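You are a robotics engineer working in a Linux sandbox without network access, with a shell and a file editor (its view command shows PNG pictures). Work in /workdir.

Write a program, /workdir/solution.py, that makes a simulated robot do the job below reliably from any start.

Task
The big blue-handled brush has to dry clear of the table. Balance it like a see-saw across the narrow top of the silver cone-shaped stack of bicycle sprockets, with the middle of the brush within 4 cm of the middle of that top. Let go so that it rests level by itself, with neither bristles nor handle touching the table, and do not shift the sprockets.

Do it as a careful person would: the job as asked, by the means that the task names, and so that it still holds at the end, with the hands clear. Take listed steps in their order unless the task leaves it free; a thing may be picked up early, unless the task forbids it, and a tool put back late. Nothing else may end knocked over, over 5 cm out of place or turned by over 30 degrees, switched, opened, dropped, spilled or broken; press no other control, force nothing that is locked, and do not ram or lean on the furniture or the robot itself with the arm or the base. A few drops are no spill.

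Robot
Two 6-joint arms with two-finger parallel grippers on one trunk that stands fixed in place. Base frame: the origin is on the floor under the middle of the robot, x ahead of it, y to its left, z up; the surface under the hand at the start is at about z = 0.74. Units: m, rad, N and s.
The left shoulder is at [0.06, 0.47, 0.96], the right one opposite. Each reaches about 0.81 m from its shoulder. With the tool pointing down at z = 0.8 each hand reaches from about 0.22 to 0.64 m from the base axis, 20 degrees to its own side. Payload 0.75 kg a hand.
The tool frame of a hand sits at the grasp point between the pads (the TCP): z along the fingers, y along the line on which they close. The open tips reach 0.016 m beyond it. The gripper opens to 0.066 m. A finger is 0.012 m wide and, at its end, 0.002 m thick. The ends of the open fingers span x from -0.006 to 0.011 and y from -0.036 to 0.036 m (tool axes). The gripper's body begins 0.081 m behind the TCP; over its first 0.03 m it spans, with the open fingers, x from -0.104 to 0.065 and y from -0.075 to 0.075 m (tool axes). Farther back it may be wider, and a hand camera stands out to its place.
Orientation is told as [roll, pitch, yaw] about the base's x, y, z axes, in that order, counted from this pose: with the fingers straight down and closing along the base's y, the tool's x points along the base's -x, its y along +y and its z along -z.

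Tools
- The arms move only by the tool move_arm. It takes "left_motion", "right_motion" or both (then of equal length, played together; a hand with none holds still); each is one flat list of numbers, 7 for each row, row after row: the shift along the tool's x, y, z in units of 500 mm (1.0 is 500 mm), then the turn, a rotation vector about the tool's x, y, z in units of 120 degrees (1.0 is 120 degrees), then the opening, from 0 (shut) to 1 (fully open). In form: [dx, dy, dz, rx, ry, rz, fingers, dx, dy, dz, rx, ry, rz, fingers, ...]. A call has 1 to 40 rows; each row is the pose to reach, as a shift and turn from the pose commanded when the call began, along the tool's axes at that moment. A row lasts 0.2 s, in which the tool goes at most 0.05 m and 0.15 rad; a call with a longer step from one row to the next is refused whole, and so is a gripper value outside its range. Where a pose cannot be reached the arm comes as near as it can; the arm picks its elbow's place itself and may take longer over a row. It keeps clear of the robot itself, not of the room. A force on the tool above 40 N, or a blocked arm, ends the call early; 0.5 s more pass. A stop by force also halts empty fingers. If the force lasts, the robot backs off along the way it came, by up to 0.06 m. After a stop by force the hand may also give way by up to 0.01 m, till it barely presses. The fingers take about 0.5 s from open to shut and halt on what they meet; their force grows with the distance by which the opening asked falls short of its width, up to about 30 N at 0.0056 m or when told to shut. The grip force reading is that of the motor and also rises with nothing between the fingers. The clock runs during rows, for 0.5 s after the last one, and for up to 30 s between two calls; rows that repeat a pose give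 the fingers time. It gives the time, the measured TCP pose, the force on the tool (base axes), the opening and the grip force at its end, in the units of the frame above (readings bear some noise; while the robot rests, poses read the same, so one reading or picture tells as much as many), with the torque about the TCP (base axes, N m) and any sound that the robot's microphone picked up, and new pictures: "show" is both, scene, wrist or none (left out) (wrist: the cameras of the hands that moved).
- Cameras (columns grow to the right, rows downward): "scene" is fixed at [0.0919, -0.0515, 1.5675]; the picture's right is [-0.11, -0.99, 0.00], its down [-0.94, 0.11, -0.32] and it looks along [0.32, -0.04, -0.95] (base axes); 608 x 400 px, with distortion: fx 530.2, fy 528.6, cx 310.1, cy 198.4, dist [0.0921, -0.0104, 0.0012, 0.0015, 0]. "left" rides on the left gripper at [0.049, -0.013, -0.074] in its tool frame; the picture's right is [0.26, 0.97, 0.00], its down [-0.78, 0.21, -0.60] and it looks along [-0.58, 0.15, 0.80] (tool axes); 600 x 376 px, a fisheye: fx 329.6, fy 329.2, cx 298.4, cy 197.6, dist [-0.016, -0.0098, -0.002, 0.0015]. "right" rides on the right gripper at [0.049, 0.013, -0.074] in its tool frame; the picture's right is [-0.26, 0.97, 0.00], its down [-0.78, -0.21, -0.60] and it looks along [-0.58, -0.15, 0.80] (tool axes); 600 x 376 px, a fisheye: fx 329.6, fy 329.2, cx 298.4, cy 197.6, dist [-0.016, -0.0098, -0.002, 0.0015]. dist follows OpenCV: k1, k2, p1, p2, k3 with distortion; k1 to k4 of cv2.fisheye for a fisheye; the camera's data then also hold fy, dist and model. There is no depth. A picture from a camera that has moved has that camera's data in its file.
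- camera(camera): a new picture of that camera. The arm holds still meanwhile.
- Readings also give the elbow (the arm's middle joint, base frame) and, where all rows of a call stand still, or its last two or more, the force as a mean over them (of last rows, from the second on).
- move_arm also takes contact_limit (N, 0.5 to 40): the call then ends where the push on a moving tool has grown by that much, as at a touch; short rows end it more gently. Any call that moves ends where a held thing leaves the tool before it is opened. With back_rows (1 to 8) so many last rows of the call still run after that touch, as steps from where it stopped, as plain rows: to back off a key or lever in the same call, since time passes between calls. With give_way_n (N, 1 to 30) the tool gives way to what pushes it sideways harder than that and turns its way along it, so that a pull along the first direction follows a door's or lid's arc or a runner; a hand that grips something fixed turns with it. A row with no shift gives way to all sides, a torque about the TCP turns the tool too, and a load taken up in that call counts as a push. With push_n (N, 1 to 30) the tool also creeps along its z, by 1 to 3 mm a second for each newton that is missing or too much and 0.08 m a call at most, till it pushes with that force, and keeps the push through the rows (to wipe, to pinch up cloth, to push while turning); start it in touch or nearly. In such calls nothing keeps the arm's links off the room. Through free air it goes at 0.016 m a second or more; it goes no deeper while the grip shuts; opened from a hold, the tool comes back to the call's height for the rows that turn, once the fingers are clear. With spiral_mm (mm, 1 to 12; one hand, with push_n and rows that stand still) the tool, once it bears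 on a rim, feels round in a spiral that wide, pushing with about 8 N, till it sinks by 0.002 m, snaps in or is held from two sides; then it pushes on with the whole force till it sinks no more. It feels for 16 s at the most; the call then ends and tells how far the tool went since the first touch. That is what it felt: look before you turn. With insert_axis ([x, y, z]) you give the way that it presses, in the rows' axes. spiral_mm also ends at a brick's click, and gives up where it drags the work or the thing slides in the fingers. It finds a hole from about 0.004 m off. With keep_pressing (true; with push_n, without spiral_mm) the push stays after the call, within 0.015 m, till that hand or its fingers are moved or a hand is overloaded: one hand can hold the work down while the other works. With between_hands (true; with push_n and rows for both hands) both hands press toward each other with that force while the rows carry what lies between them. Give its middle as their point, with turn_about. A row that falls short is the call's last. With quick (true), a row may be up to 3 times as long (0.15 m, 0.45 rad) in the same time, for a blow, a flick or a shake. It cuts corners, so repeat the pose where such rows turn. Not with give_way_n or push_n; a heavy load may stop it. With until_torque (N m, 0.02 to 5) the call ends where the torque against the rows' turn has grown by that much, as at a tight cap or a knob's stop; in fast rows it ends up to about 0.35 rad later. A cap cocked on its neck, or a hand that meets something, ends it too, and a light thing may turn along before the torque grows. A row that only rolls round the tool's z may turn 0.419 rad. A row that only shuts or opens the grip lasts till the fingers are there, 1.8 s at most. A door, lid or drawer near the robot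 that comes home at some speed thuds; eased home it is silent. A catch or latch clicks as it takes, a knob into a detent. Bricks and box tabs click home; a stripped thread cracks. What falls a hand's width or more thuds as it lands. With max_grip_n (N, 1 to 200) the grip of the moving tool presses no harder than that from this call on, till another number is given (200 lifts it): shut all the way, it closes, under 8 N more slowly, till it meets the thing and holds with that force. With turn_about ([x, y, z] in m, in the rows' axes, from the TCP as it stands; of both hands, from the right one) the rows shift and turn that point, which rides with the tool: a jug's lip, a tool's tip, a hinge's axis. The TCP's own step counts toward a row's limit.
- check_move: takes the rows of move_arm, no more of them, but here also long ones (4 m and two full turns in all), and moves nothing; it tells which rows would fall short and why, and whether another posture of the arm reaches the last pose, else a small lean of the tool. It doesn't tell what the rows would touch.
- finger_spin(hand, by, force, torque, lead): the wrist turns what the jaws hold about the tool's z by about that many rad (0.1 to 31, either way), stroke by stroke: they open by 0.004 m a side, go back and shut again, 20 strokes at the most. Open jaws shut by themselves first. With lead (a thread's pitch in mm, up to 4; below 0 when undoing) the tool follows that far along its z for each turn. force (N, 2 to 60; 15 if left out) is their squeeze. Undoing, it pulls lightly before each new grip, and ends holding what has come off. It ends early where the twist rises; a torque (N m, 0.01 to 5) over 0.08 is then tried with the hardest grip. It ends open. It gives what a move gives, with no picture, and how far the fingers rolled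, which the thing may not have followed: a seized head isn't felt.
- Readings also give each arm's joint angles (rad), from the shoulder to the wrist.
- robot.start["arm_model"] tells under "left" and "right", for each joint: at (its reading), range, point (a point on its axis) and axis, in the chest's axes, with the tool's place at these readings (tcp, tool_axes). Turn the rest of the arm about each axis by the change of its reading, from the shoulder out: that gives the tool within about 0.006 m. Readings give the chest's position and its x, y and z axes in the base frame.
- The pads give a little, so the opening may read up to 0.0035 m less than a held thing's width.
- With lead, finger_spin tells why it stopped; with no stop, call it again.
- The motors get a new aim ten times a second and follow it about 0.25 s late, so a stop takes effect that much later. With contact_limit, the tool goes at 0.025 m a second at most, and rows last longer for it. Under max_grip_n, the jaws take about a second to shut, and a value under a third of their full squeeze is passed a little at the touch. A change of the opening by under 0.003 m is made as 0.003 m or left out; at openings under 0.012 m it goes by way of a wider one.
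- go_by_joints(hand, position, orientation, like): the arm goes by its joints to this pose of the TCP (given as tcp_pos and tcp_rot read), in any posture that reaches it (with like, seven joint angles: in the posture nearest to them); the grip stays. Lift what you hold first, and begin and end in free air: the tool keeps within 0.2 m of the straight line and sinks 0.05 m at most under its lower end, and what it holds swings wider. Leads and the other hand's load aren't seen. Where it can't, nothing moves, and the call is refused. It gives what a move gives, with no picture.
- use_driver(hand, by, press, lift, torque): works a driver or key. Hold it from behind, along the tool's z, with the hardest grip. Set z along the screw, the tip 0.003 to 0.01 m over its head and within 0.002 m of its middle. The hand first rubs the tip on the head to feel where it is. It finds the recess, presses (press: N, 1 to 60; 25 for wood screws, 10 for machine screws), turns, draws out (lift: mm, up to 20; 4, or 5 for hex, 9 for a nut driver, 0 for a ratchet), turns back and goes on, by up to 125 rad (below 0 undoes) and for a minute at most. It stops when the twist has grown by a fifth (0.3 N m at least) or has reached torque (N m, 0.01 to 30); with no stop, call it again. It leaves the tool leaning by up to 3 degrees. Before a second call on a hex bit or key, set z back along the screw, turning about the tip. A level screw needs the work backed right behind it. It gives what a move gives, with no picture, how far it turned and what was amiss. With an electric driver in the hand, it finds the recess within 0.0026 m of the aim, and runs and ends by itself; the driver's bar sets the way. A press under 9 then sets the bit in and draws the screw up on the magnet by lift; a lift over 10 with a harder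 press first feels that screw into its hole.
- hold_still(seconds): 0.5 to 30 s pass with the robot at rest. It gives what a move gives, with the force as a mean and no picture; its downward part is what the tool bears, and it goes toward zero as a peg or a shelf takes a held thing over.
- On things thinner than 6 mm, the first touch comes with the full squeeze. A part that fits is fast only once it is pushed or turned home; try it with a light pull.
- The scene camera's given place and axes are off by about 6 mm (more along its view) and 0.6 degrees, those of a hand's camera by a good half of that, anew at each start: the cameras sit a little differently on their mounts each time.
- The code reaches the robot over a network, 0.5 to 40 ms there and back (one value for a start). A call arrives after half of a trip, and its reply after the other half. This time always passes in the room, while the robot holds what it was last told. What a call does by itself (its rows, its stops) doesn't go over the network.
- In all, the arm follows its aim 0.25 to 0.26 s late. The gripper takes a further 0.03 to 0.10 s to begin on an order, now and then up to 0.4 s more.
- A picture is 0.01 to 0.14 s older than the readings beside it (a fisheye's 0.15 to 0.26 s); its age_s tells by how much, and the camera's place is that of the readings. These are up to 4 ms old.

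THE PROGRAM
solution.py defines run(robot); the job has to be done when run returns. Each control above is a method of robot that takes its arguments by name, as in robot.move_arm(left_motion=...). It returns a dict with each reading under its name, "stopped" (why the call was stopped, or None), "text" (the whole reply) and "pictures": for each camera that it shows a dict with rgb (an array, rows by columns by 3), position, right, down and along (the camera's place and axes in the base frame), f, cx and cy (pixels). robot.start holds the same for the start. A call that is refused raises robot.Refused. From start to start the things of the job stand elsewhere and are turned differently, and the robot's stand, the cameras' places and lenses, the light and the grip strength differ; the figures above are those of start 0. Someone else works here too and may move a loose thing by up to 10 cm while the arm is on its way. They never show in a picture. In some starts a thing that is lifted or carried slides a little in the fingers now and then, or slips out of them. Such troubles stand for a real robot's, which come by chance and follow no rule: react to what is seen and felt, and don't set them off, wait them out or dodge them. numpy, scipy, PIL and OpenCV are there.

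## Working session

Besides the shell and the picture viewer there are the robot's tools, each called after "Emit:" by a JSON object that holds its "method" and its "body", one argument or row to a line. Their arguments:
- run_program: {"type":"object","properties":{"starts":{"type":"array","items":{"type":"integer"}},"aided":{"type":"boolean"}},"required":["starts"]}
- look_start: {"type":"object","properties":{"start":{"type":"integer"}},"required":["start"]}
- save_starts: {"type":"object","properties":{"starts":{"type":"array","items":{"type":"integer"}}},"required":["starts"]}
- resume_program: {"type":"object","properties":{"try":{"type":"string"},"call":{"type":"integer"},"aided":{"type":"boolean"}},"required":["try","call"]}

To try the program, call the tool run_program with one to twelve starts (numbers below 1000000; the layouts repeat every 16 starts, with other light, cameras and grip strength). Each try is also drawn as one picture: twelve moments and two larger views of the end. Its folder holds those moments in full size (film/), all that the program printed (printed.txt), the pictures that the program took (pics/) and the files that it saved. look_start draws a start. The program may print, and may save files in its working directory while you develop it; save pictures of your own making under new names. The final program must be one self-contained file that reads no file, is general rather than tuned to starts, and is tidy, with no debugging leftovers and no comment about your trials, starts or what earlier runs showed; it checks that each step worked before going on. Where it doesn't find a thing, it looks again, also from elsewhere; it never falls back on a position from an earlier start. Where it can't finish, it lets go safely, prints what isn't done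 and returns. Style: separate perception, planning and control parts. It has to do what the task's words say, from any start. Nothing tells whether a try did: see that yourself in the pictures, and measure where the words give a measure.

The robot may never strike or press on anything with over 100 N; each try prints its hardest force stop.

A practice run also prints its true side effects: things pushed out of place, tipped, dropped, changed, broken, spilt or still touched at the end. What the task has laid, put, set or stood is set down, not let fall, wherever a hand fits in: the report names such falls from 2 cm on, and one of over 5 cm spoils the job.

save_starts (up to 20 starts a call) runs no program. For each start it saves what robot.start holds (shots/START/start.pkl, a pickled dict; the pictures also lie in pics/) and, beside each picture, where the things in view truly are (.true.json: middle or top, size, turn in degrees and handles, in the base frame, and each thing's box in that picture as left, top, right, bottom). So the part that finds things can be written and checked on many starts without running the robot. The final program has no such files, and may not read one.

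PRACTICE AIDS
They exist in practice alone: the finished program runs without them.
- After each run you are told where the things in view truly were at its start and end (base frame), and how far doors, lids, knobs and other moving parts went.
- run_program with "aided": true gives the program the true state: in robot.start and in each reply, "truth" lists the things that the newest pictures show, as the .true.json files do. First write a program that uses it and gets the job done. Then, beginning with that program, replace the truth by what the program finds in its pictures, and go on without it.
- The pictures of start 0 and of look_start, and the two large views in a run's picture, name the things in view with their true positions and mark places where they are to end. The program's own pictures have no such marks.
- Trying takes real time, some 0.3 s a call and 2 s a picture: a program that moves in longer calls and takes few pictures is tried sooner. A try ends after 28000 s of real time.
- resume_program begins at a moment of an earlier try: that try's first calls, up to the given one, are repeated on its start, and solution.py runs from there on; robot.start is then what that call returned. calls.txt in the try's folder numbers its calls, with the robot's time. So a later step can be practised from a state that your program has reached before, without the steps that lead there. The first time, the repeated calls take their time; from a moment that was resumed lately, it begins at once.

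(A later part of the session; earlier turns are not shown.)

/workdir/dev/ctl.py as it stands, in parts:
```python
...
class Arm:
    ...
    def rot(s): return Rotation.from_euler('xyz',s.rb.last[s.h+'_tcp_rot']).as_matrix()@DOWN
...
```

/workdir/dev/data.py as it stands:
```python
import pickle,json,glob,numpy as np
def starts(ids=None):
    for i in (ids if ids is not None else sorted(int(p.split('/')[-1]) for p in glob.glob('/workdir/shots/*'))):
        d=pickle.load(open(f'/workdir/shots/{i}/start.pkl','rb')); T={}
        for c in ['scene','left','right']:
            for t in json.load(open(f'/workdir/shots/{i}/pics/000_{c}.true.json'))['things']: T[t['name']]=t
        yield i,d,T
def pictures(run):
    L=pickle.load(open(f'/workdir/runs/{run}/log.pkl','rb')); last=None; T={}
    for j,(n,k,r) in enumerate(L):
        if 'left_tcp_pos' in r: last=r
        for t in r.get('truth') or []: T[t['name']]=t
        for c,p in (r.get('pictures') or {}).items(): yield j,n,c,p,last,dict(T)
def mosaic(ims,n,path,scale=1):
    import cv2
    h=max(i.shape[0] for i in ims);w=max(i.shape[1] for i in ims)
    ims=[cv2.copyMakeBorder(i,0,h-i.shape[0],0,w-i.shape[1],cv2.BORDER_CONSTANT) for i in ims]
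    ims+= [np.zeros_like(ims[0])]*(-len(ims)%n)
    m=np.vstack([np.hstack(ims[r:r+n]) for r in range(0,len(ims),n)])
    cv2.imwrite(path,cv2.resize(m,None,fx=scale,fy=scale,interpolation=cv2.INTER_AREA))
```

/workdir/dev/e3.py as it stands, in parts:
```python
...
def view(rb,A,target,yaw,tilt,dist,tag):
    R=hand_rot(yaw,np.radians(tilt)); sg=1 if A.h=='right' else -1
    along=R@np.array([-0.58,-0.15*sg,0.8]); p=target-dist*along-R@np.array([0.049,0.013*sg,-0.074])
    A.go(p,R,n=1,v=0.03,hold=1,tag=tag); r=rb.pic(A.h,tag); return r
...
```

View /tmp/a.png

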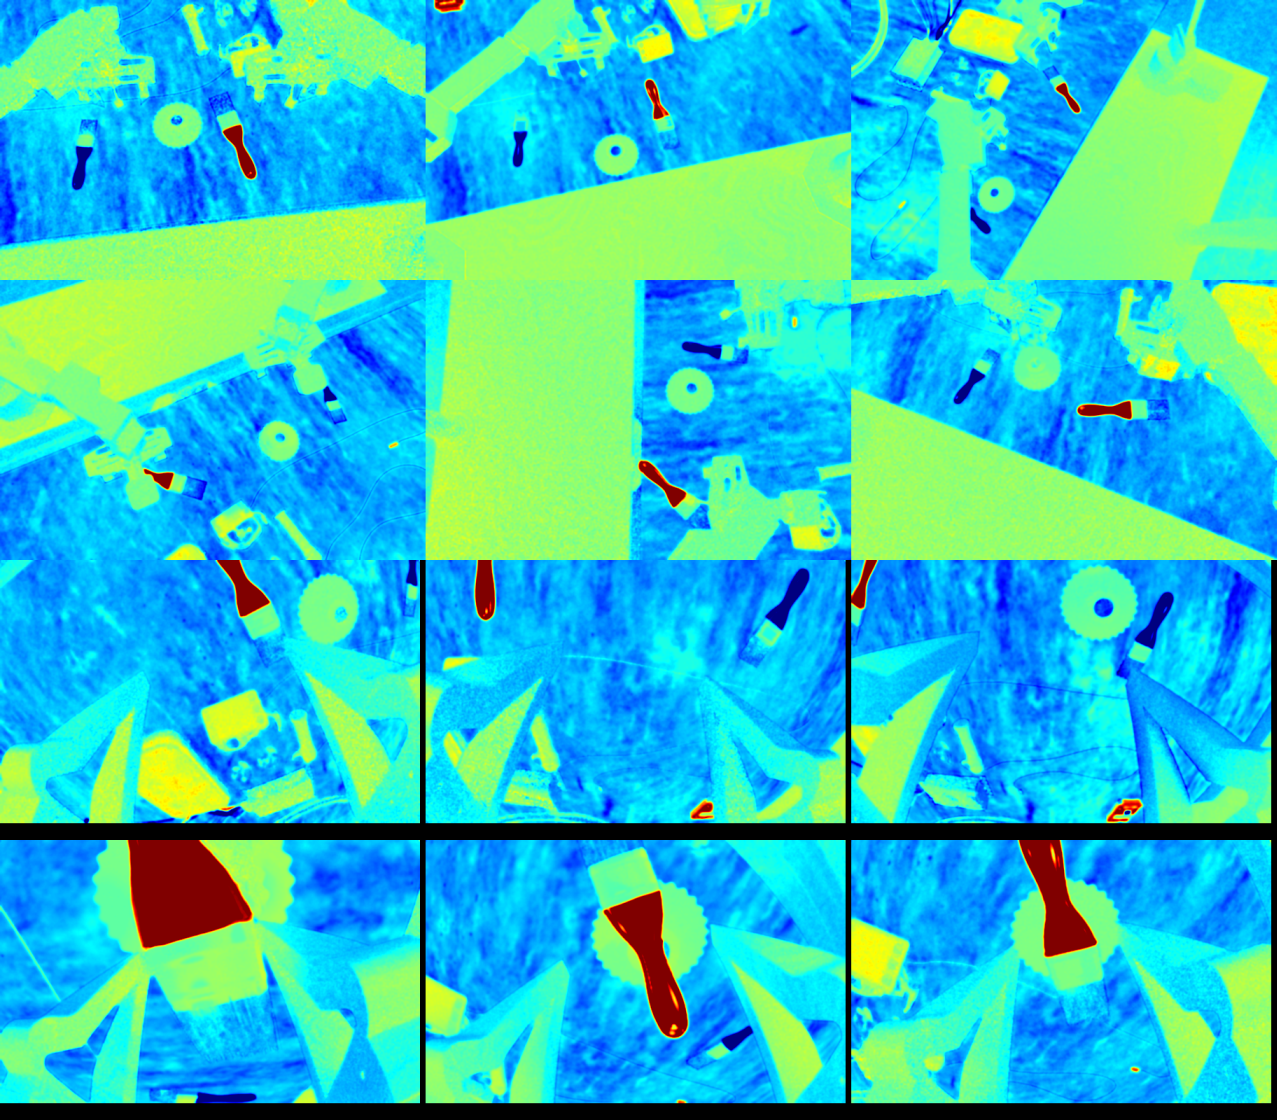

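```bash
cd /workdir; cat > dev/p0_head.py <<'E'
"""Balance the big blue brush across the top of the sprocket stack.

Perception fits outlines of the brush, the stack and the fingertips to camera pictures.
Planning picks a hand, a grasp and, if no hand reaches both things, a spot for changing hands.
Control moves the soft arms precisely, and the job ties the steps together and checks each one.
"""
from dataclasses import dataclass
from itertools import product

import cv2
import numpy as np
from scipy.interpolate import PchipInterpolator
from scipy.spatial.transform import Rotation

# ======================================================================================
# Geometry
# ======================================================================================

TABLE_Z = 0.74
UP = np.array([0.0, 0.0, 1.0])
FINGERS_DOWN = np.diag([-1.0, 1.0, -1.0])

# Brush frame: origin in its middle, x toward the bristles, z up when it lies flat.
BRUSH_HALF_THICKNESS = 0.0085
BALANCE_X = 0.006
FERRULE_X = 0.018
BRISTLE_X = (0.058, 0.108)
BRISTLE_HALF_WIDTH = 0.025
HANDLE_X = (-0.110, -0.107, -0.100, -0.088, -0.075, -0.060, -0.045, -0.033, -0.020, -0.008, 0.005, 0.018)
HANDLE_HALF_WIDTH = (0.0005, 0.007, 0.0115, 0.014, 0.0145, 0.013, 0.0105, 0.0095, 0.013, 0.019, 0.0225, 0.024)
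HANDLE_HALF_THICKNESS = 0.0065
FERRULE_TOP = 0.007
BRISTLE_TOP = 0.003

# Stack frame: origin in the middle of its flat top.
STACK_HEIGHT = 0.034
STACK_RADIUS = 0.055
STACK_RIM_DEPTH = 0.031
TOP_RADIUS = 0.0245
BORE_RADIUS = 0.0125

# Tool frame. The finger's edge is given as (x, y outward from its pad, z).
FULL_OPENING = 0.066
TIP_LENGTH = 0.016
WRIST_LENGTH = 0.2
FINGER_EDGE = np.array([[-0.02, 0.0, -0.02], [-0.006, 0.0, 0.016], [0.006, 0.001, 0.016], [0.014, 0.02, -0.02]])


def turn(vector):
    """Rotation matrix of a rotation vector."""
    return cv2.Rodrigues(np.asarray(vector, float))[0]


def turn_vector(matrix):
    return Rotation.from_matrix(matrix).as_rotvec()


def wrap(angle):
    return (angle + np.pi) % (2 * np.pi) - np.pi


def unit(vectors):
    return vectors / np.maximum(np.linalg.norm(vectors, axis=-1, keepdims=True), 1e-12)


@dataclass
class Pose:
    """A position and the axes (columns) of a frame."""
    pos: np.ndarray
    rot: np.ndarray

    @staticmethod
    def at(pos, yaw=0.0, pitch=0.0):
        """A frame headed along yaw whose x axis rises by pitch."""
        return Pose(np.array(pos, float), turn([0, 0, yaw]) @ turn([0, -pitch, 0]))

    def __matmul__(self, other):
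        return Pose(self.pos + self.rot @ other.pos, self.rot @ other.rot)

    def inverse(self):
        return Pose(-self.rot.T @ self.pos, self.rot.T)

    def place(self, points):
        return self.pos + np.asarray(points) @ self.rot.T

    def local(self, points):
        return (np.asarray(points) - self.pos) @ self.rot

    def shifted(self, shift):
        return Pose(self.pos + shift, self.rot)

    @property
    def yaw(self):
        return np.arctan2(self.rot[1, 0], self.rot[0, 0])

    @property
    def pitch(self):
        return np.arcsin(np.clip(self.rot[2, 0], -1, 1))

E
cat > dev/p1_see.py <<'E'

# ======================================================================================
# Perception
# ======================================================================================

BLUE, DARK, STEEL = range(3)  # what lies on the inner side of an outline


def sample(image, pixels, outside=0.0):
    """The image's values at an array of (column, row) positions."""
    flat = np.asarray(pixels, np.float32).reshape(-1, pixels.shape[-2], 2)
    values = cv2.remap(image, flat, None, cv2.INTER_LINEAR, borderValue=outside)
    return values.reshape(pixels.shape[:-1])


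class View:
    """A picture with its camera model and its colour cues, taken relative to the table's colour."""

    def __init__(self, picture):
        axes = np.array([picture["right"], picture["down"], picture["along"]]).T
        self.camera = Pose(np.array(picture["position"], float), Rotation.from_matrix(axes).as_matrix())
        self.focal = np.array([picture["f"], picture.get("fy", picture["f"])])
        self.centre = np.array([picture["cx"], picture["cy"]])
        self.dist = np.array(picture.get("dist", np.zeros(5)))
        self.fisheye = picture.get("model") == "fisheye"

        rgb = cv2.GaussianBlur(picture["rgb"].astype(np.float32), (0, 0), 0.8) + 10
        light = rgb.mean(axis=2)
        table = np.median(rgb[light > 0.6 * np.percentile(light, 92)], axis=0)
        red, green, blue = np.moveaxis(rgb / table, 2, 0)
        self.light = light / table.mean()
        self.tint = np.log(blue / red)
        self.blue = ((self.tint > 0.65) & (blue > 1.35 * green)).astype(np.float32)
        self.cues = {BLUE: blue - red, DARK: -self.light, STEEL: np.clip(self.tint, -0.15, 0.3)}
        self.visible = np.ones_like(light)

    def project(self, points):
        local, k = self.camera.local(points), self.dist
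        if self.fisheye:
            radius = np.maximum(np.hypot(local[..., 0], local[..., 1]), 1e-9)
            angle = np.minimum(np.arctan2(radius, local[..., 2]), 1.5)
            bent = angle * np.polyval([*k[3::-1], 1], angle ** 2)
            plane = local[..., :2] * (bent / radius)[..., None]
        else:
            x, y = np.moveaxis(np.clip(local[..., :2] / np.maximum(local[..., 2:], 1e-3), -1.5, 1.5), -1, 0)
            r2 = x * x + y * y
            gain = np.polyval([k[4], k[1], k[0], 1], r2)
            plane = np.stack([x * gain + 2 * k[2] * x * y + k[3] * (r2 + 2 * x * x),
                              y * gain + 2 * k[3] * x * y + k[2] * (r2 + 2 * y * y)], axis=-1)
        return plane * self.focal + self.centre

    def hide(self, points, margin):
        """Marks the convex patch over these points, widened by margin pixels, as not to be trusted."""
        hull = cv2.convexHull(np.round(self.project(points)).astype(np.int32))
        cv2.fillConvexPoly(self.visible, hull, 0.0)
        cv2.polylines(self.visible, [hull], True, 0.0, 2 * margin)

    def find_edges(self, pixels, normals, kinds, reach):
        """Per outline point: the edge's offset along its normal, whether one was found, whether it is in view."""
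        steps = np.arange(-reach - 4, reach + 4.1, 0.5)
        lines = pixels[:, None] + steps[:, None] * normals[:, None]
        profiles = np.zeros(lines.shape[:2], np.float32)
        for kind in np.unique(kinds):
            profiles[kinds == kind] = sample(self.cues[kind], lines[kinds == kind])
        drop = cv2.filter2D(profiles, -1, np.array([[1, 2, 3, 3, 2, 0, -2, -3, -3, -2, -1]]) / 11.0)
        clear = cv2.erode(sample(self.visible, lines), np.ones((1, 11))) > 0.99
        score = drop * clear * np.exp(-0.5 * (steps / (1.2 * reach)) ** 2) * (np.abs(steps) <= reach)
        best = np.clip(score.argmax(axis=1), 1, len(steps) - 2)
        before, peak, after = (drop[np.arange(len(best)), best + i] for i in (-1, 0, 1))
        offsets = steps[best] + 0.25 * np.clip((before - after) / np.minimum(before - 2 * peak + after, -1e-6), -1, 1)

        sides = pixels[:, None] + (offsets[:, None] + [-3.0, 3.0])[..., None] * normals[:, None]
        blue, light, tint = (sample(image, sides).T for image in (self.blue, self.light, self.tint))
        matches = np.choose(kinds, [(blue[0] > 0.5) & (blue[1] < 0.5),
                                    (light[0] < 0.65) & (light[0] < 0.7 * light[1]) & (blue.max(axis=0) < 0.5),
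                                    (tint[0] > tint[1] + 0.05) & (tint[0] < 0.5) & (light[1] > 0.4)])
        found = matches & (score.max(axis=1) > 0.02) & (peak >= np.maximum(before, after))
        return offsets, found, clear[:, len(steps) // 2]


def crease(points, kind, eye):
    """Outline along a sharp edge whose points, seen from the eye, run counter-clockwise round the thing."""
    normals = np.cross(np.gradient(points, axis=0), eye - points)
    return points, unit(normals), np.full(len(points), kind)


def join(*parts):
    return tuple(np.concatenate(column) for column in zip(*parts))


def handle_surface():
    """Points and normals of the brush handle, as rings along its length."""
    x = np.r_[np.linspace(-0.1095, -0.103, 7), np.linspace(-0.1, FERRULE_X - 0.003, 44)][:, None]
    angle = np.linspace(-np.pi / 2, 1.5 * np.pi, 120, endpoint=False)
    width = PchipInterpolator(HANDLE_X, HANDLE_HALF_WIDTH)(x)
    thickness = np.minimum(HANDLE_HALF_THICKNESS, 0.55 * width + 0.001)
    points = np.stack(np.broadcast_arrays(x, width * np.cos(angle), thickness * np.sin(angle)), axis=-1)
    return points, unit(np.cross(np.gradient(points, axis=1), np.gradient(points, axis=0)))


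HANDLE_SURFACE = handle_surface()


def brush_outline(eye):
    """Points, outward normals and kinds of the brush's outline as seen from the eye (brush frame)."""
    points, normals = HANDLE_SURFACE
    facing = np.sum(normals * (eye - points), axis=-1) > 0
    grazing = facing != np.roll(facing, 1, axis=1)
    handle = points[grazing], normals[grazing], np.full(grazing.sum(), BLUE)

    span = np.linspace(-1, 1, 14)[:, None]
    collar = [FERRULE_X, 0, FERRULE_TOP] + span * [0, 0.017, 0] - span ** 2 * [0, 0, 0.0012]
    tips = [BRISTLE_X[1], 0, BRISTLE_TOP] + span * [0, 0.02, 0]
    flanks = [[np.mean(BRISTLE_X), side * BRISTLE_HALF_WIDTH, 0] + span * [-side * 0.021, 0, 0] for side in (1, -1)]
    return join(handle, crease(collar, BLUE, eye), *(crease(edge, DARK, eye) for edge in (tips, *flanks)))


def circle(radius, z, count):
    angle = np.linspace(0, 2 * np.pi, count, endpoint=False)
    return np.stack([radius * np.cos(angle), radius * np.sin(angle), np.full(count, z)], axis=-1)


def stack_outline(eye):
    """The bore's rim and that part of the largest sprocket which the cone does not hide."""
    rim = circle(STACK_RADIUS, -STACK_RIM_DEPTH, 90)
    slope = unit(rim * [1, 1, 0]) * STACK_RIM_DEPTH + UP * (STACK_RADIUS - TOP_RADIUS)
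    shown = np.sum(unit(slope) * unit(eye - rim), axis=1) > 0.05
    return join([column[shown] for column in crease(rim, STEEL, eye)], crease(circle(BORE_RADIUS, 0, 30), DARK, eye))


def finger_edge(side, opening):
    return (FINGER_EDGE + [0, opening / 2, 0]) * [1, side, 1]


def fingertip_outline(eye):
    """The inner and outer edges of both open fingers near their tips (tool frame)."""
    parts = []
    for side in (1, -1):
        inner_base, inner_tip, outer_tip, outer_base = finger_edge(side, FULL_OPENING)
        for start, end in ((inner_base, inner_tip), (outer_tip, outer_base)):
            parts.append(crease(np.linspace(start, end, 18)[1:-1][::side], DARK, eye))
    return join(*parts)


@dataclass
class Fit:
    """A fitted pose, the share of the outline in view that it explains, and how many points those are."""
    pose: Pose
    support: float
    count: int


def fit_outline(view, outline, guess, spread, reaches, noise=0.0004):
    """Moves the guess, within its spread (m and rad along its own axes), till its outline lies on edges."""
    def posed(change):
        return guess @ Pose(change[:3], turn(change[3:]))

    change, prior = np.zeros(6), np.diag(1 / np.square(spread))
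    for reach in reaches:
        pose = posed(change)
        points, outward, kinds = outline(pose.local(view.camera.pos))
        pixels = view.project(pose.place(points))
        normals = unit(view.project(pose.place(points + 1e-4 * outward)) - pixels)
        scale = view.focal[0] / np.linalg.norm(pose.pos - view.camera.pos)
        reach_px = max(3, round(reach * scale))
        offsets, found, in_view = view.find_edges(pixels, normals, kinds, reach_px)
        slopes = np.stack([np.sum((view.project(posed(change + step).place(points)) - pixels) * normals, axis=1)
                           for step in 1e-4 * np.eye(6)], axis=1) / 1e-4
        sigma = 0.5 + noise * scale
        step, misfit = np.zeros(6), offsets
        for tolerance in np.geomspace(reach_px, max(sigma, reach_px / 5), 5):
            weighted = slopes.T * found / (1 + (misfit / tolerance) ** 2) ** 2 / (2 * sigma) ** 2
            step = np.linalg.solve(weighted @ slopes + prior, weighted @ offsets - prior @ change)
            misfit = offsets - slopes @ step
        change = change + step
    agree = found & (np.abs(misfit) < 2 * sigma)
    return Fit(posed(change), agree.sum() / max(in_view.sum(), agree.sum(), 1), int(agree.sum()))

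E
cat > dev/dbg.py <<'E'
import numpy as np, cv2, types, sys
def load(files=('p0_head','p1_see')):
    m=types.ModuleType('sol'); sys.modules['sol']=m
    exec(compile(''.join(open(f'/workdir/dev/{f}.py').read() for f in files),'sol','exec'),m.__dict__); return m
def draw(S,im,view,outline,pose,col=(0,255,0)):
    pts,n,k=outline(pose.local(view.camera.pos))
    for u in view.project(pose.place(pts)):
        if np.abs(u).max()<3000: cv2.circle(im,(int(round(u[0]*8)),int(round(u[1]*8))),8,col,-1,cv2.LINE_AA,3)
def tool(S,r,h):
    return S.Pose(np.array(r[h+'_tcp_pos']),S.Rotation.from_euler('xyz',r[h+'_tcp_rot']).as_matrix()@S.FINGERS_DOWN)
def true_brush(S,T):
    b=T['degreasing brush']; c=np.array(b['centre']); h=np.array(b['handles'][0])
    return S.Pose.at(c,np.radians(b['yaw']),np.arcsin(np.clip((c[2]-h[2])/0.064,-1,1)) if b['tilt']>1 else 0)
def true_stack(S,T):
    f=T['freewheel']; return S.Pose.at([*f['centre'][:2],f['foot_top_z'][1]])
E
python - <<'E'
import sys; sys.path.insert(0,'/workdir/dev')
from data import *; from dbg import *
S=load(); np.set_printoptions(precision=4,suppress=True,linewidth=200)
ims=[]
for i,d,T in starts([1,2]):
    for h in ['left','right']:
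        p=d['pictures'][h]; v=S.View(p); im=p['rgb'][:,:,::-1].copy(); t=tool(S,d,h)
        draw(S,im,v,S.fingertip_outline,t,(0,0,255)); f=S.fit_outline(v,S.fingertip_outline,t,[.003]*3+[1e-3]*3,[.008,.005,.003,.002]); draw(S,im,v,S.fingertip_outline,f.pose); ims.append(im); print(f.support,t.local(f.pose.pos))
sel=[('004_start2',[5,17]),('002_start0',[4,8,12]),('006_start15',None)]
for run,js in sel:
    for j,n,c,p,l,T in pictures(run):
        if c!='right' or (js and j not in js) or (js is None and n not in('camera:after','camera:near')): continue
        v=S.View(p); im=p['rgb'][:,:,::-1].copy(); b=true_brush(S,T)
        f=S.fit_outline(v,S.brush_outline,b,[.02]*3+[.08]*3,[.015,.015,.01,.005,.003,.002]); draw(S,im,v,S.brush_outline,f.pose)
        g=S.fit_outline(v,S.stack_outline,true_stack(S,T),[.02]*3+[.05]*3,[.015,.015,.01,.005,.003,.003],0.001); draw(S,im,v,S.stack_outline,g.pose,(0,255,255))
        print(run,j,round(f.support,2),b.local(f.pose.pos),round(g.support,2)); ims.append(im)
mosaic(ims,3,'/tmp/a.png',0.8)
E
```

```text
0.015625 [-0.0001 -0.0002  0.    ]
0.015625 [0.0003 0.0006 0.    ]
0.046875 [0.0021 0.0004 0.0008]
0.09375 [-0.0002  0.0022  0.0001]
002_start0 4 0.68 [ 0.0028 -0.0182  0.0083] 0.47
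002_start0 8 0.51 [ 0.001  -0.0059  0.0039] 0.22
002_start0 12 0.61 [ 0.0022 -0.0026 -0.0005] 0.35
006_start15 9 0.68 [-0.0041 -0.0024 -0.0069] 0.35
006_start15 73 0.68 [-0.0129 -0.0082 -0.0062] 0.42
006_start15 76 0.52 [-0.0166 -0.0055 -0.0051] 0.35
```

View /tmp/a.png

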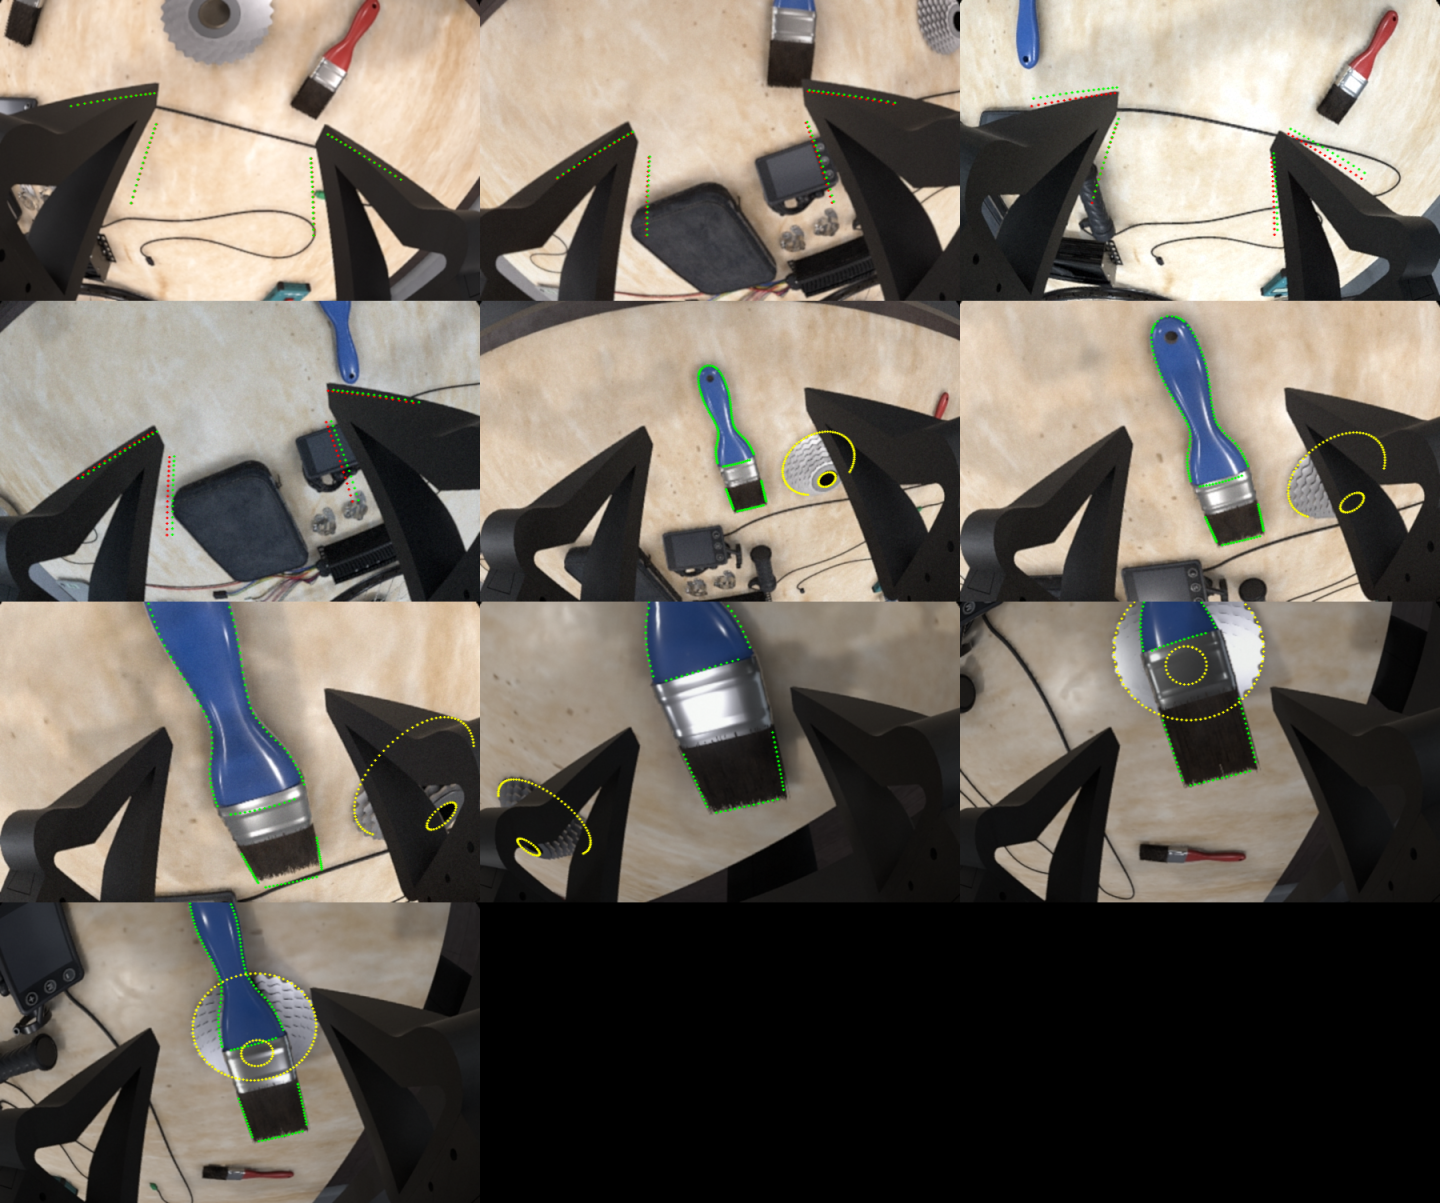

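```bash
cd /workdir; sed -i 's/\[1:-1\]\[::side\]/[1:-1][::-side]/' dev/p1_see.py; cat > dev/bundle.py <<'E'
import sys; sys.path.insert(0,'/workdir/dev')
from data import *; from dbg import *
from scipy.spatial import cKDTree
S=load(); np.set_printoptions(precision=4,suppress=True,linewidth=200)
def model(v,outline,pose):
    pts,o,k=outline(pose.local(v.camera.pos)); px=v.project(pose.place(pts)); return px,S.unit(v.project(pose.place(pts+1e-4*o))-px),k
def bundle(items,outline,setter,x,xs,reaches,noise=0.0004,iters=6):
    # items: (view, prior pose, spread)
    x0=x.copy(); setter(x); ch=[]
    for v,g,sp in items:
        f=S.fit_outline(v,outline,g,sp,reaches,noise); r=g.inverse()@f.pose; ch.append(np.r_[r.pos,S.turn_vector(r.rot)])
    P=lambda g,c:g@S.Pose(c[:3],S.turn(c[3:]))
    for it in range(iters):
        setter(x); meas=[]
        for (v,g,sp),c in zip(items,ch):
            px,n,k=model(v,outline,P(g,c)); sc=v.focal[0]/np.linalg.norm(g.pos-v.camera.pos)
            off,ok,_=v.find_edges(px,n,k,max(3,round((0.005 if it<3 else 0.003)*sc))); meas.append(((px+off[:,None]*n)[ok],k[ok],0.4+noise*sc))
        def res(i,c):
            v,g,sp=items[i]; px,n,k=model(v,outline,P(g,c)); E,ke,sg=meas[i]
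            j=cKDTree(np.c_[px,k*1000]).query(np.c_[E,ke*1000])[1]; return np.sum((E-px[j])*n[j],1)/sg
        N=len(items); m=len(x); r0=[res(i,ch[i]) for i in range(N)]
        Jp=[np.stack([(res(i,ch[i]+d)-res(i,ch[i]-d))/(2*d.sum()) for d in np.diag([3e-4]*3+[3e-3]*3)],1) for i in range(N)]
        Js=[[] for i in range(N)]
        for d in np.eye(m)*3e-4:
            setter(x+d); a=[res(i,ch[i]) for i in range(N)]; setter(x-d)
            for i in range(N): Js[i].append((a[i]-res(i,ch[i]))/6e-4)
        H=np.zeros((m+6*N,)*2); b=np.zeros(m+6*N); H[:m,:m]=np.diag(1/xs**2); b[:m]=-(x-x0)/xs**2
        for i in range(N):
            J=np.c_[np.array(Js[i]).T,Jp[i]]; w=1/(1+(r0[i]/(3 if it<3 else 1.5))**2)/2; idx=np.r_[:m,m+6*i:m+6*i+6]
            H[np.ix_(idx,idx)]+=J.T*w@J; b[idx]-=J.T*w@r0[i]
            sp=np.array(items[i][2]); H[idx[m:],idx[m:]]+=1/sp**2; b[idx[m:]]-=ch[i]/sp**2
        d=np.linalg.solve(H,b); x=x+d[:m]; ch=[c+d[m+6*i:m+6*i+6] for i,c in enumerate(ch)]
        print(it,np.median(np.abs(np.concatenate(r0))).round(3),x)
    setter(x); return x,ch
def fingers():
    items=[(S.View(d['pictures'][h]),tool(S,d,h),[.002]*3+[.003]*3) for i,d,T in starts() for h in ['left','right']]
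    def setter(x): S.FINGER_EDGE=np.array([[x[0],x[1],-0.02],[x[2],x[3],0.016],[x[4],x[5],0.016],[x[6],x[7],-0.02]])
    x,ch=bundle(items,S.fingertip_outline,setter,np.array([-.02,.002,-.006,.002,.006,.003,.014,.02]),np.full(8,.005),[.008,.008,.005,.003])
    ch=np.array(ch); print(ch[:,:3].std(0),ch[:,:3].mean(0)); print(S.FINGER_EDGE)
if __name__=='__main__': fingers()
E
python dev/bundle.py
```

```text
0 0.929 [-0.0107  0.0017 -0.0014  0.0008  0.0076  0.0021  0.0145  0.0188]
1 0.514 [-0.0108  0.0017  0.0002 -0.0006  0.0079  0.0013  0.0151  0.0167]
2 0.199 [-0.0107  0.0016  0.0013 -0.0011  0.0082  0.0003  0.0152  0.0168]
3 0.176 [-0.0109  0.0018  0.0016 -0.0012  0.0081  0.0009  0.0154  0.0161]
4 0.152 [-0.0111  0.0019  0.0018 -0.0013  0.0081  0.0006  0.0154  0.0159]
5 0.151 [-0.011   0.0018  0.0016 -0.0012  0.0081  0.0007  0.0154  0.0161]
[0.0028 0.0025 0.0025] [ 0.0001 -0.0001 -0.    ]
[[-0.011   0.0018 -0.02  ]
 [ 0.0016 -0.0012  0.016 ]
 [ 0.0081  0.0007  0.016 ]
 [ 0.0154  0.0161 -0.02  ]]
```

```bash
cd /workdir; ls; ls dev runs; cat dev/p0_head.py; cat dev/p1_see.py
```

```text
dev
pics
runs
shots
solution.py
start0
dev:
base.py
bundle.py
cam.py
ctl.py
data.py
dbg.py
e1.py
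e2.py
e3.py
e4.py
e5.py
kin.py
p0_head.py
p1_see.py

runs:
002_start0
003_start0
003_start20
003_start3
004_start2
005_start11
005_start3
006_start11
006_start15
"""Balance the big blue brush across the top of the sprocket stack.

Perception fits outlines of the brush, the stack and the fingertips to camera pictures.
Planning picks a hand, a grasp and, if no hand reaches both things, a spot for changing hands.
Control moves the soft arms precisely, and the job ties the steps together and checks each one.
"""
from dataclasses import dataclass
from itertools import product

import cv2
import numpy as np
from scipy.interpolate import PchipInterpolator
from scipy.spatial.transform import Rotation

# ======================================================================================
# Geometry
# ======================================================================================

TABLE_Z = 0.74
UP = np.array([0.0, 0.0, 1.0])
FINGERS_DOWN = np.diag([-1.0, 1.0, -1.0])

# Brush frame: origin in its middle, x toward the bristles, z up when it lies flat.
BRUSH_HALF_THICKNESS = 0.0085
BALANCE_X = 0.006
FERRULE_X = 0.018
BRISTLE_X = (0.058, 0.108)
BRISTLE_HALF_WIDTH = 0.025
HANDLE_X = (-0.110, -0.107, -0.100, -0.088, -0.075, -0.060, -0.045, -0.033, -0.020, -0.008, 0.005, 0.018)
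HANDLE_HALF_WIDTH = (0.0005, 0.007, 0.0115, 0.014, 0.0145, 0.013, 0.0105, 0.0095, 0.013, 0.019, 0.0225, 0.024)
HANDLE_HALF_THICKNESS = 0.0065
FERRULE_TOP = 0.007
BRISTLE_TOP = 0.003

# Stack frame: origin in the middle of its flat top.
STACK_HEIGHT = 0.034
STACK_RADIUS = 0.055
STACK_RIM_DEPTH = 0.031
TOP_RADIUS = 0.0245
BORE_RADIUS = 0.0125

# Tool frame. The finger's edge is given as (x, y outward from its pad, z).
FULL_OPENING = 0.066
TIP_LENGTH = 0.016
WRIST_LENGTH = 0.2
FINGER_EDGE = np.array([[-0.02, 0.0, -0.02], [-0.006, 0.0, 0.016], [0.006, 0.001, 0.016], [0.014, 0.02, -0.02]])


def turn(vector):
    """Rotation matrix of a rotation vector."""
    return cv2.Rodrigues(np.asarray(vector, float))[0]


def turn_vector(matrix):
    return Rotation.from_matrix(matrix).as_rotvec()


def wrap(angle):
    return (angle + np.pi) % (2 * np.pi) - np.pi


def unit(vectors):
    return vectors / np.maximum(np.linalg.norm(vectors, axis=-1, keepdims=True), 1e-12)


@dataclass
class Pose:
    """A position and the axes (columns) of a frame."""
    pos: np.ndarray
    rot: np.ndarray

    @staticmethod
    def at(pos, yaw=0.0, pitch=0.0):
        """A frame headed along yaw whose x axis rises by pitch."""
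        return Pose(np.array(pos, float), turn([0, 0, yaw]) @ turn([0, -pitch, 0]))

    def __matmul__(self, other):
        return Pose(self.pos + self.rot @ other.pos, self.rot @ other.rot)

    def inverse(self):
        return Pose(-self.rot.T @ self.pos, self.rot.T)

    def place(self, points):
        return self.pos + np.asarray(points) @ self.rot.T

    def local(self, points):
        return (np.asarray(points) - self.pos) @ self.rot

    def shifted(self, shift):
        return Pose(self.pos + shift, self.rot)

    @property
    def yaw(self):
        return np.arctan2(self.rot[1, 0], self.rot[0, 0])

    @property
    def pitch(self):
        return np.arcsin(np.clip(self.rot[2, 0], -1, 1))


# ======================================================================================
# Perception
# ======================================================================================

BLUE, DARK, STEEL = range(3)  # what lies on the inner side of an outline


def sample(image, pixels, outside=0.0):
    """The image's values at an array of (column, row) positions."""
    flat = np.asarray(pixels, np.float32).reshape(-1, pixels.shape[-2], 2)
    values = cv2.remap(image, flat, None, cv2.INTER_LINEAR, borderValue=outside)
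    return values.reshape(pixels.shape[:-1])


class View:
    """A picture with its camera model and its colour cues, taken relative to the table's colour."""

    def __init__(self, picture):
        axes = np.array([picture["right"], picture["down"], picture["along"]]).T
        self.camera = Pose(np.array(picture["position"], float), Rotation.from_matrix(axes).as_matrix())
        self.focal = np.array([picture["f"], picture.get("fy", picture["f"])])
        self.centre = np.array([picture["cx"], picture["cy"]])
        self.dist = np.array(picture.get("dist", np.zeros(5)))
        self.fisheye = picture.get("model") == "fisheye"

        rgb = cv2.GaussianBlur(picture["rgb"].astype(np.float32), (0, 0), 0.8) + 10
        light = rgb.mean(axis=2)
        table = np.median(rgb[light > 0.6 * np.percentile(light, 92)], axis=0)
        red, green, blue = np.moveaxis(rgb / table, 2, 0)
        self.light = light / table.mean()
        self.tint = np.log(blue / red)
        self.blue = ((self.tint > 0.65) & (blue > 1.35 * green)).astype(np.float32)
        self.cues = {BLUE: blue - red, DARK: -self.light, STEEL: np.clip(self.tint, -0.15, 0.3)}
        self.visible = np.ones_like(light)

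    def project(self, points):
        local, k = self.camera.local(points), self.dist
        if self.fisheye:
            radius = np.maximum(np.hypot(local[..., 0], local[..., 1]), 1e-9)
            angle = np.minimum(np.arctan2(radius, local[..., 2]), 1.5)
            bent = angle * np.polyval([*k[3::-1], 1], angle ** 2)
            plane = local[..., :2] * (bent / radius)[..., None]
        else:
            x, y = np.moveaxis(np.clip(local[..., :2] / np.maximum(local[..., 2:], 1e-3), -1.5, 1.5), -1, 0)
            r2 = x * x + y * y
            gain = np.polyval([k[4], k[1], k[0], 1], r2)
            plane = np.stack([x * gain + 2 * k[2] * x * y + k[3] * (r2 + 2 * x * x),
                              y * gain + 2 * k[3] * x * y + k[2] * (r2 + 2 * y * y)], axis=-1)
        return plane * self.focal + self.centre

    def hide(self, points, margin):
        """Marks the convex patch over these points, widened by margin pixels, as not to be trusted."""
        hull = cv2.convexHull(np.round(self.project(points)).astype(np.int32))
        cv2.fillConvexPoly(self.visible, hull, 0.0)
        cv2.polylines(self.visible, [hull], True, 0.0, 2 * margin)

    def find_edges(self, pixels, normals, kinds, reach):
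        """Per outline point: the edge's offset along its normal, whether one was found, whether it is in view."""
        steps = np.arange(-reach - 4, reach + 4.1, 0.5)
        lines = pixels[:, None] + steps[:, None] * normals[:, None]
        profiles = np.zeros(lines.shape[:2], np.float32)
        for kind in np.unique(kinds):
            profiles[kinds == kind] = sample(self.cues[kind], lines[kinds == kind])
        drop = cv2.filter2D(profiles, -1, np.array([[1, 2, 3, 3, 2, 0, -2, -3, -3, -2, -1]]) / 11.0)
        clear = cv2.erode(sample(self.visible, lines), np.ones((1, 11))) > 0.99
        score = drop * clear * np.exp(-0.5 * (steps / (1.2 * reach)) ** 2) * (np.abs(steps) <= reach)
        best = np.clip(score.argmax(axis=1), 1, len(steps) - 2)
        before, peak, after = (drop[np.arange(len(best)), best + i] for i in (-1, 0, 1))
        offsets = steps[best] + 0.25 * np.clip((before - after) / np.minimum(before - 2 * peak + after, -1e-6), -1, 1)

        sides = pixels[:, None] + (offsets[:, None] + [-3.0, 3.0])[..., None] * normals[:, None]
        blue, light, tint = (sample(image, sides).T for image in (self.blue, self.light, self.tint))
        matches = np.choose(kinds, [(blue[0] > 0.5) & (blue[1] < 0.5),
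                                    (light[0] < 0.65) & (light[0] < 0.7 * light[1]) & (blue.max(axis=0) < 0.5),
                                    (tint[0] > tint[1] + 0.05) & (tint[0] < 0.5) & (light[1] > 0.4)])
        found = matches & (score.max(axis=1) > 0.02) & (peak >= np.maximum(before, after))
        return offsets, found, clear[:, len(steps) // 2]


def crease(points, kind, eye):
    """Outline along a sharp edge whose points, seen from the eye, run counter-clockwise round the thing."""
    normals = np.cross(np.gradient(points, axis=0), eye - points)
    return points, unit(normals), np.full(len(points), kind)


def join(*parts):
    return tuple(np.concatenate(column) for column in zip(*parts))


def handle_surface():
    """Points and normals of the brush handle, as rings along its length."""
    x = np.r_[np.linspace(-0.1095, -0.103, 7), np.linspace(-0.1, FERRULE_X - 0.003, 44)][:, None]
    angle = np.linspace(-np.pi / 2, 1.5 * np.pi, 120, endpoint=False)
    width = PchipInterpolator(HANDLE_X, HANDLE_HALF_WIDTH)(x)
    thickness = np.minimum(HANDLE_HALF_THICKNESS, 0.55 * width + 0.001)
    points = np.stack(np.broadcast_arrays(x, width * np.cos(angle), thickness * np.sin(angle)), axis=-1)
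    return points, unit(np.cross(np.gradient(points, axis=1), np.gradient(points, axis=0)))


HANDLE_SURFACE = handle_surface()


def brush_outline(eye):
    """Points, outward normals and kinds of the brush's outline as seen from the eye (brush frame)."""
    points, normals = HANDLE_SURFACE
    facing = np.sum(normals * (eye - points), axis=-1) > 0
    grazing = facing != np.roll(facing, 1, axis=1)
    handle = points[grazing], normals[grazing], np.full(grazing.sum(), BLUE)

    span = np.linspace(-1, 1, 14)[:, None]
    collar = [FERRULE_X, 0, FERRULE_TOP] + span * [0, 0.017, 0] - span ** 2 * [0, 0, 0.0012]
    tips = [BRISTLE_X[1], 0, BRISTLE_TOP] + span * [0, 0.02, 0]
    flanks = [[np.mean(BRISTLE_X), side * BRISTLE_HALF_WIDTH, 0] + span * [-side * 0.021, 0, 0] for side in (1, -1)]
    return join(handle, crease(collar, BLUE, eye), *(crease(edge, DARK, eye) for edge in (tips, *flanks)))


def circle(radius, z, count):
    angle = np.linspace(0, 2 * np.pi, count, endpoint=False)
    return np.stack([radius * np.cos(angle), radius * np.sin(angle), np.full(count, z)], axis=-1)


def stack_outline(eye):
    """The bore's rim and that part of the largest sprocket which the cone does not hide."""
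    rim = circle(STACK_RADIUS, -STACK_RIM_DEPTH, 90)
    slope = unit(rim * [1, 1, 0]) * STACK_RIM_DEPTH + UP * (STACK_RADIUS - TOP_RADIUS)
    shown = np.sum(unit(slope) * unit(eye - rim), axis=1) > 0.05
    return join([column[shown] for column in crease(rim, STEEL, eye)], crease(circle(BORE_RADIUS, 0, 30), DARK, eye))


def finger_edge(side, opening):
    return (FINGER_EDGE + [0, opening / 2, 0]) * [1, side, 1]


def fingertip_outline(eye):
    """The inner and outer edges of both open fingers near their tips (tool frame)."""
    parts = []
    for side in (1, -1):
        inner_base, inner_tip, outer_tip, outer_base = finger_edge(side, FULL_OPENING)
        for start, end in ((inner_base, inner_tip), (outer_tip, outer_base)):
            parts.append(crease(np.linspace(start, end, 18)[1:-1][::-side], DARK, eye))
    return join(*parts)


@dataclass
class Fit:
    """A fitted pose, the share of the outline in view that it explains, and how many points those are."""
    pose: Pose
    support: float
    count: int


def fit_outline(view, outline, guess, spread, reaches, noise=0.0004):
    """Moves the guess, within its spread (m and rad along its own axes), till its outline lies on edges."""
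    def posed(change):
        return guess @ Pose(change[:3], turn(change[3:]))

    change, prior = np.zeros(6), np.diag(1 / np.square(spread))
    for reach in reaches:
        pose = posed(change)
        points, outward, kinds = outline(pose.local(view.camera.pos))
        pixels = view.project(pose.place(points))
        normals = unit(view.project(pose.place(points + 1e-4 * outward)) - pixels)
        scale = view.focal[0] / np.linalg.norm(pose.pos - view.camera.pos)
        reach_px = max(3, round(reach * scale))
        offsets, found, in_view = view.find_edges(pixels, normals, kinds, reach_px)
        slopes = np.stack([np.sum((view.project(posed(change + step).place(points)) - pixels) * normals, axis=1)
                           for step in 1e-4 * np.eye(6)], axis=1) / 1e-4
        sigma = 0.5 + noise * scale
        step, misfit = np.zeros(6), offsets
        for tolerance in np.geomspace(reach_px, max(sigma, reach_px / 5), 5):
            weighted = slopes.T * found / (1 + (misfit / tolerance) ** 2) ** 2 / (2 * sigma) ** 2
            step = np.linalg.solve(weighted @ slopes + prior, weighted @ offsets - prior @ change)
            misfit = offsets - slopes @ step
        change = change + step
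    agree = found & (np.abs(misfit) < 2 * sigma)
    return Fit(posed(change), agree.sum() / max(in_view.sum(), agree.sum(), 1), int(agree.sum()))
```

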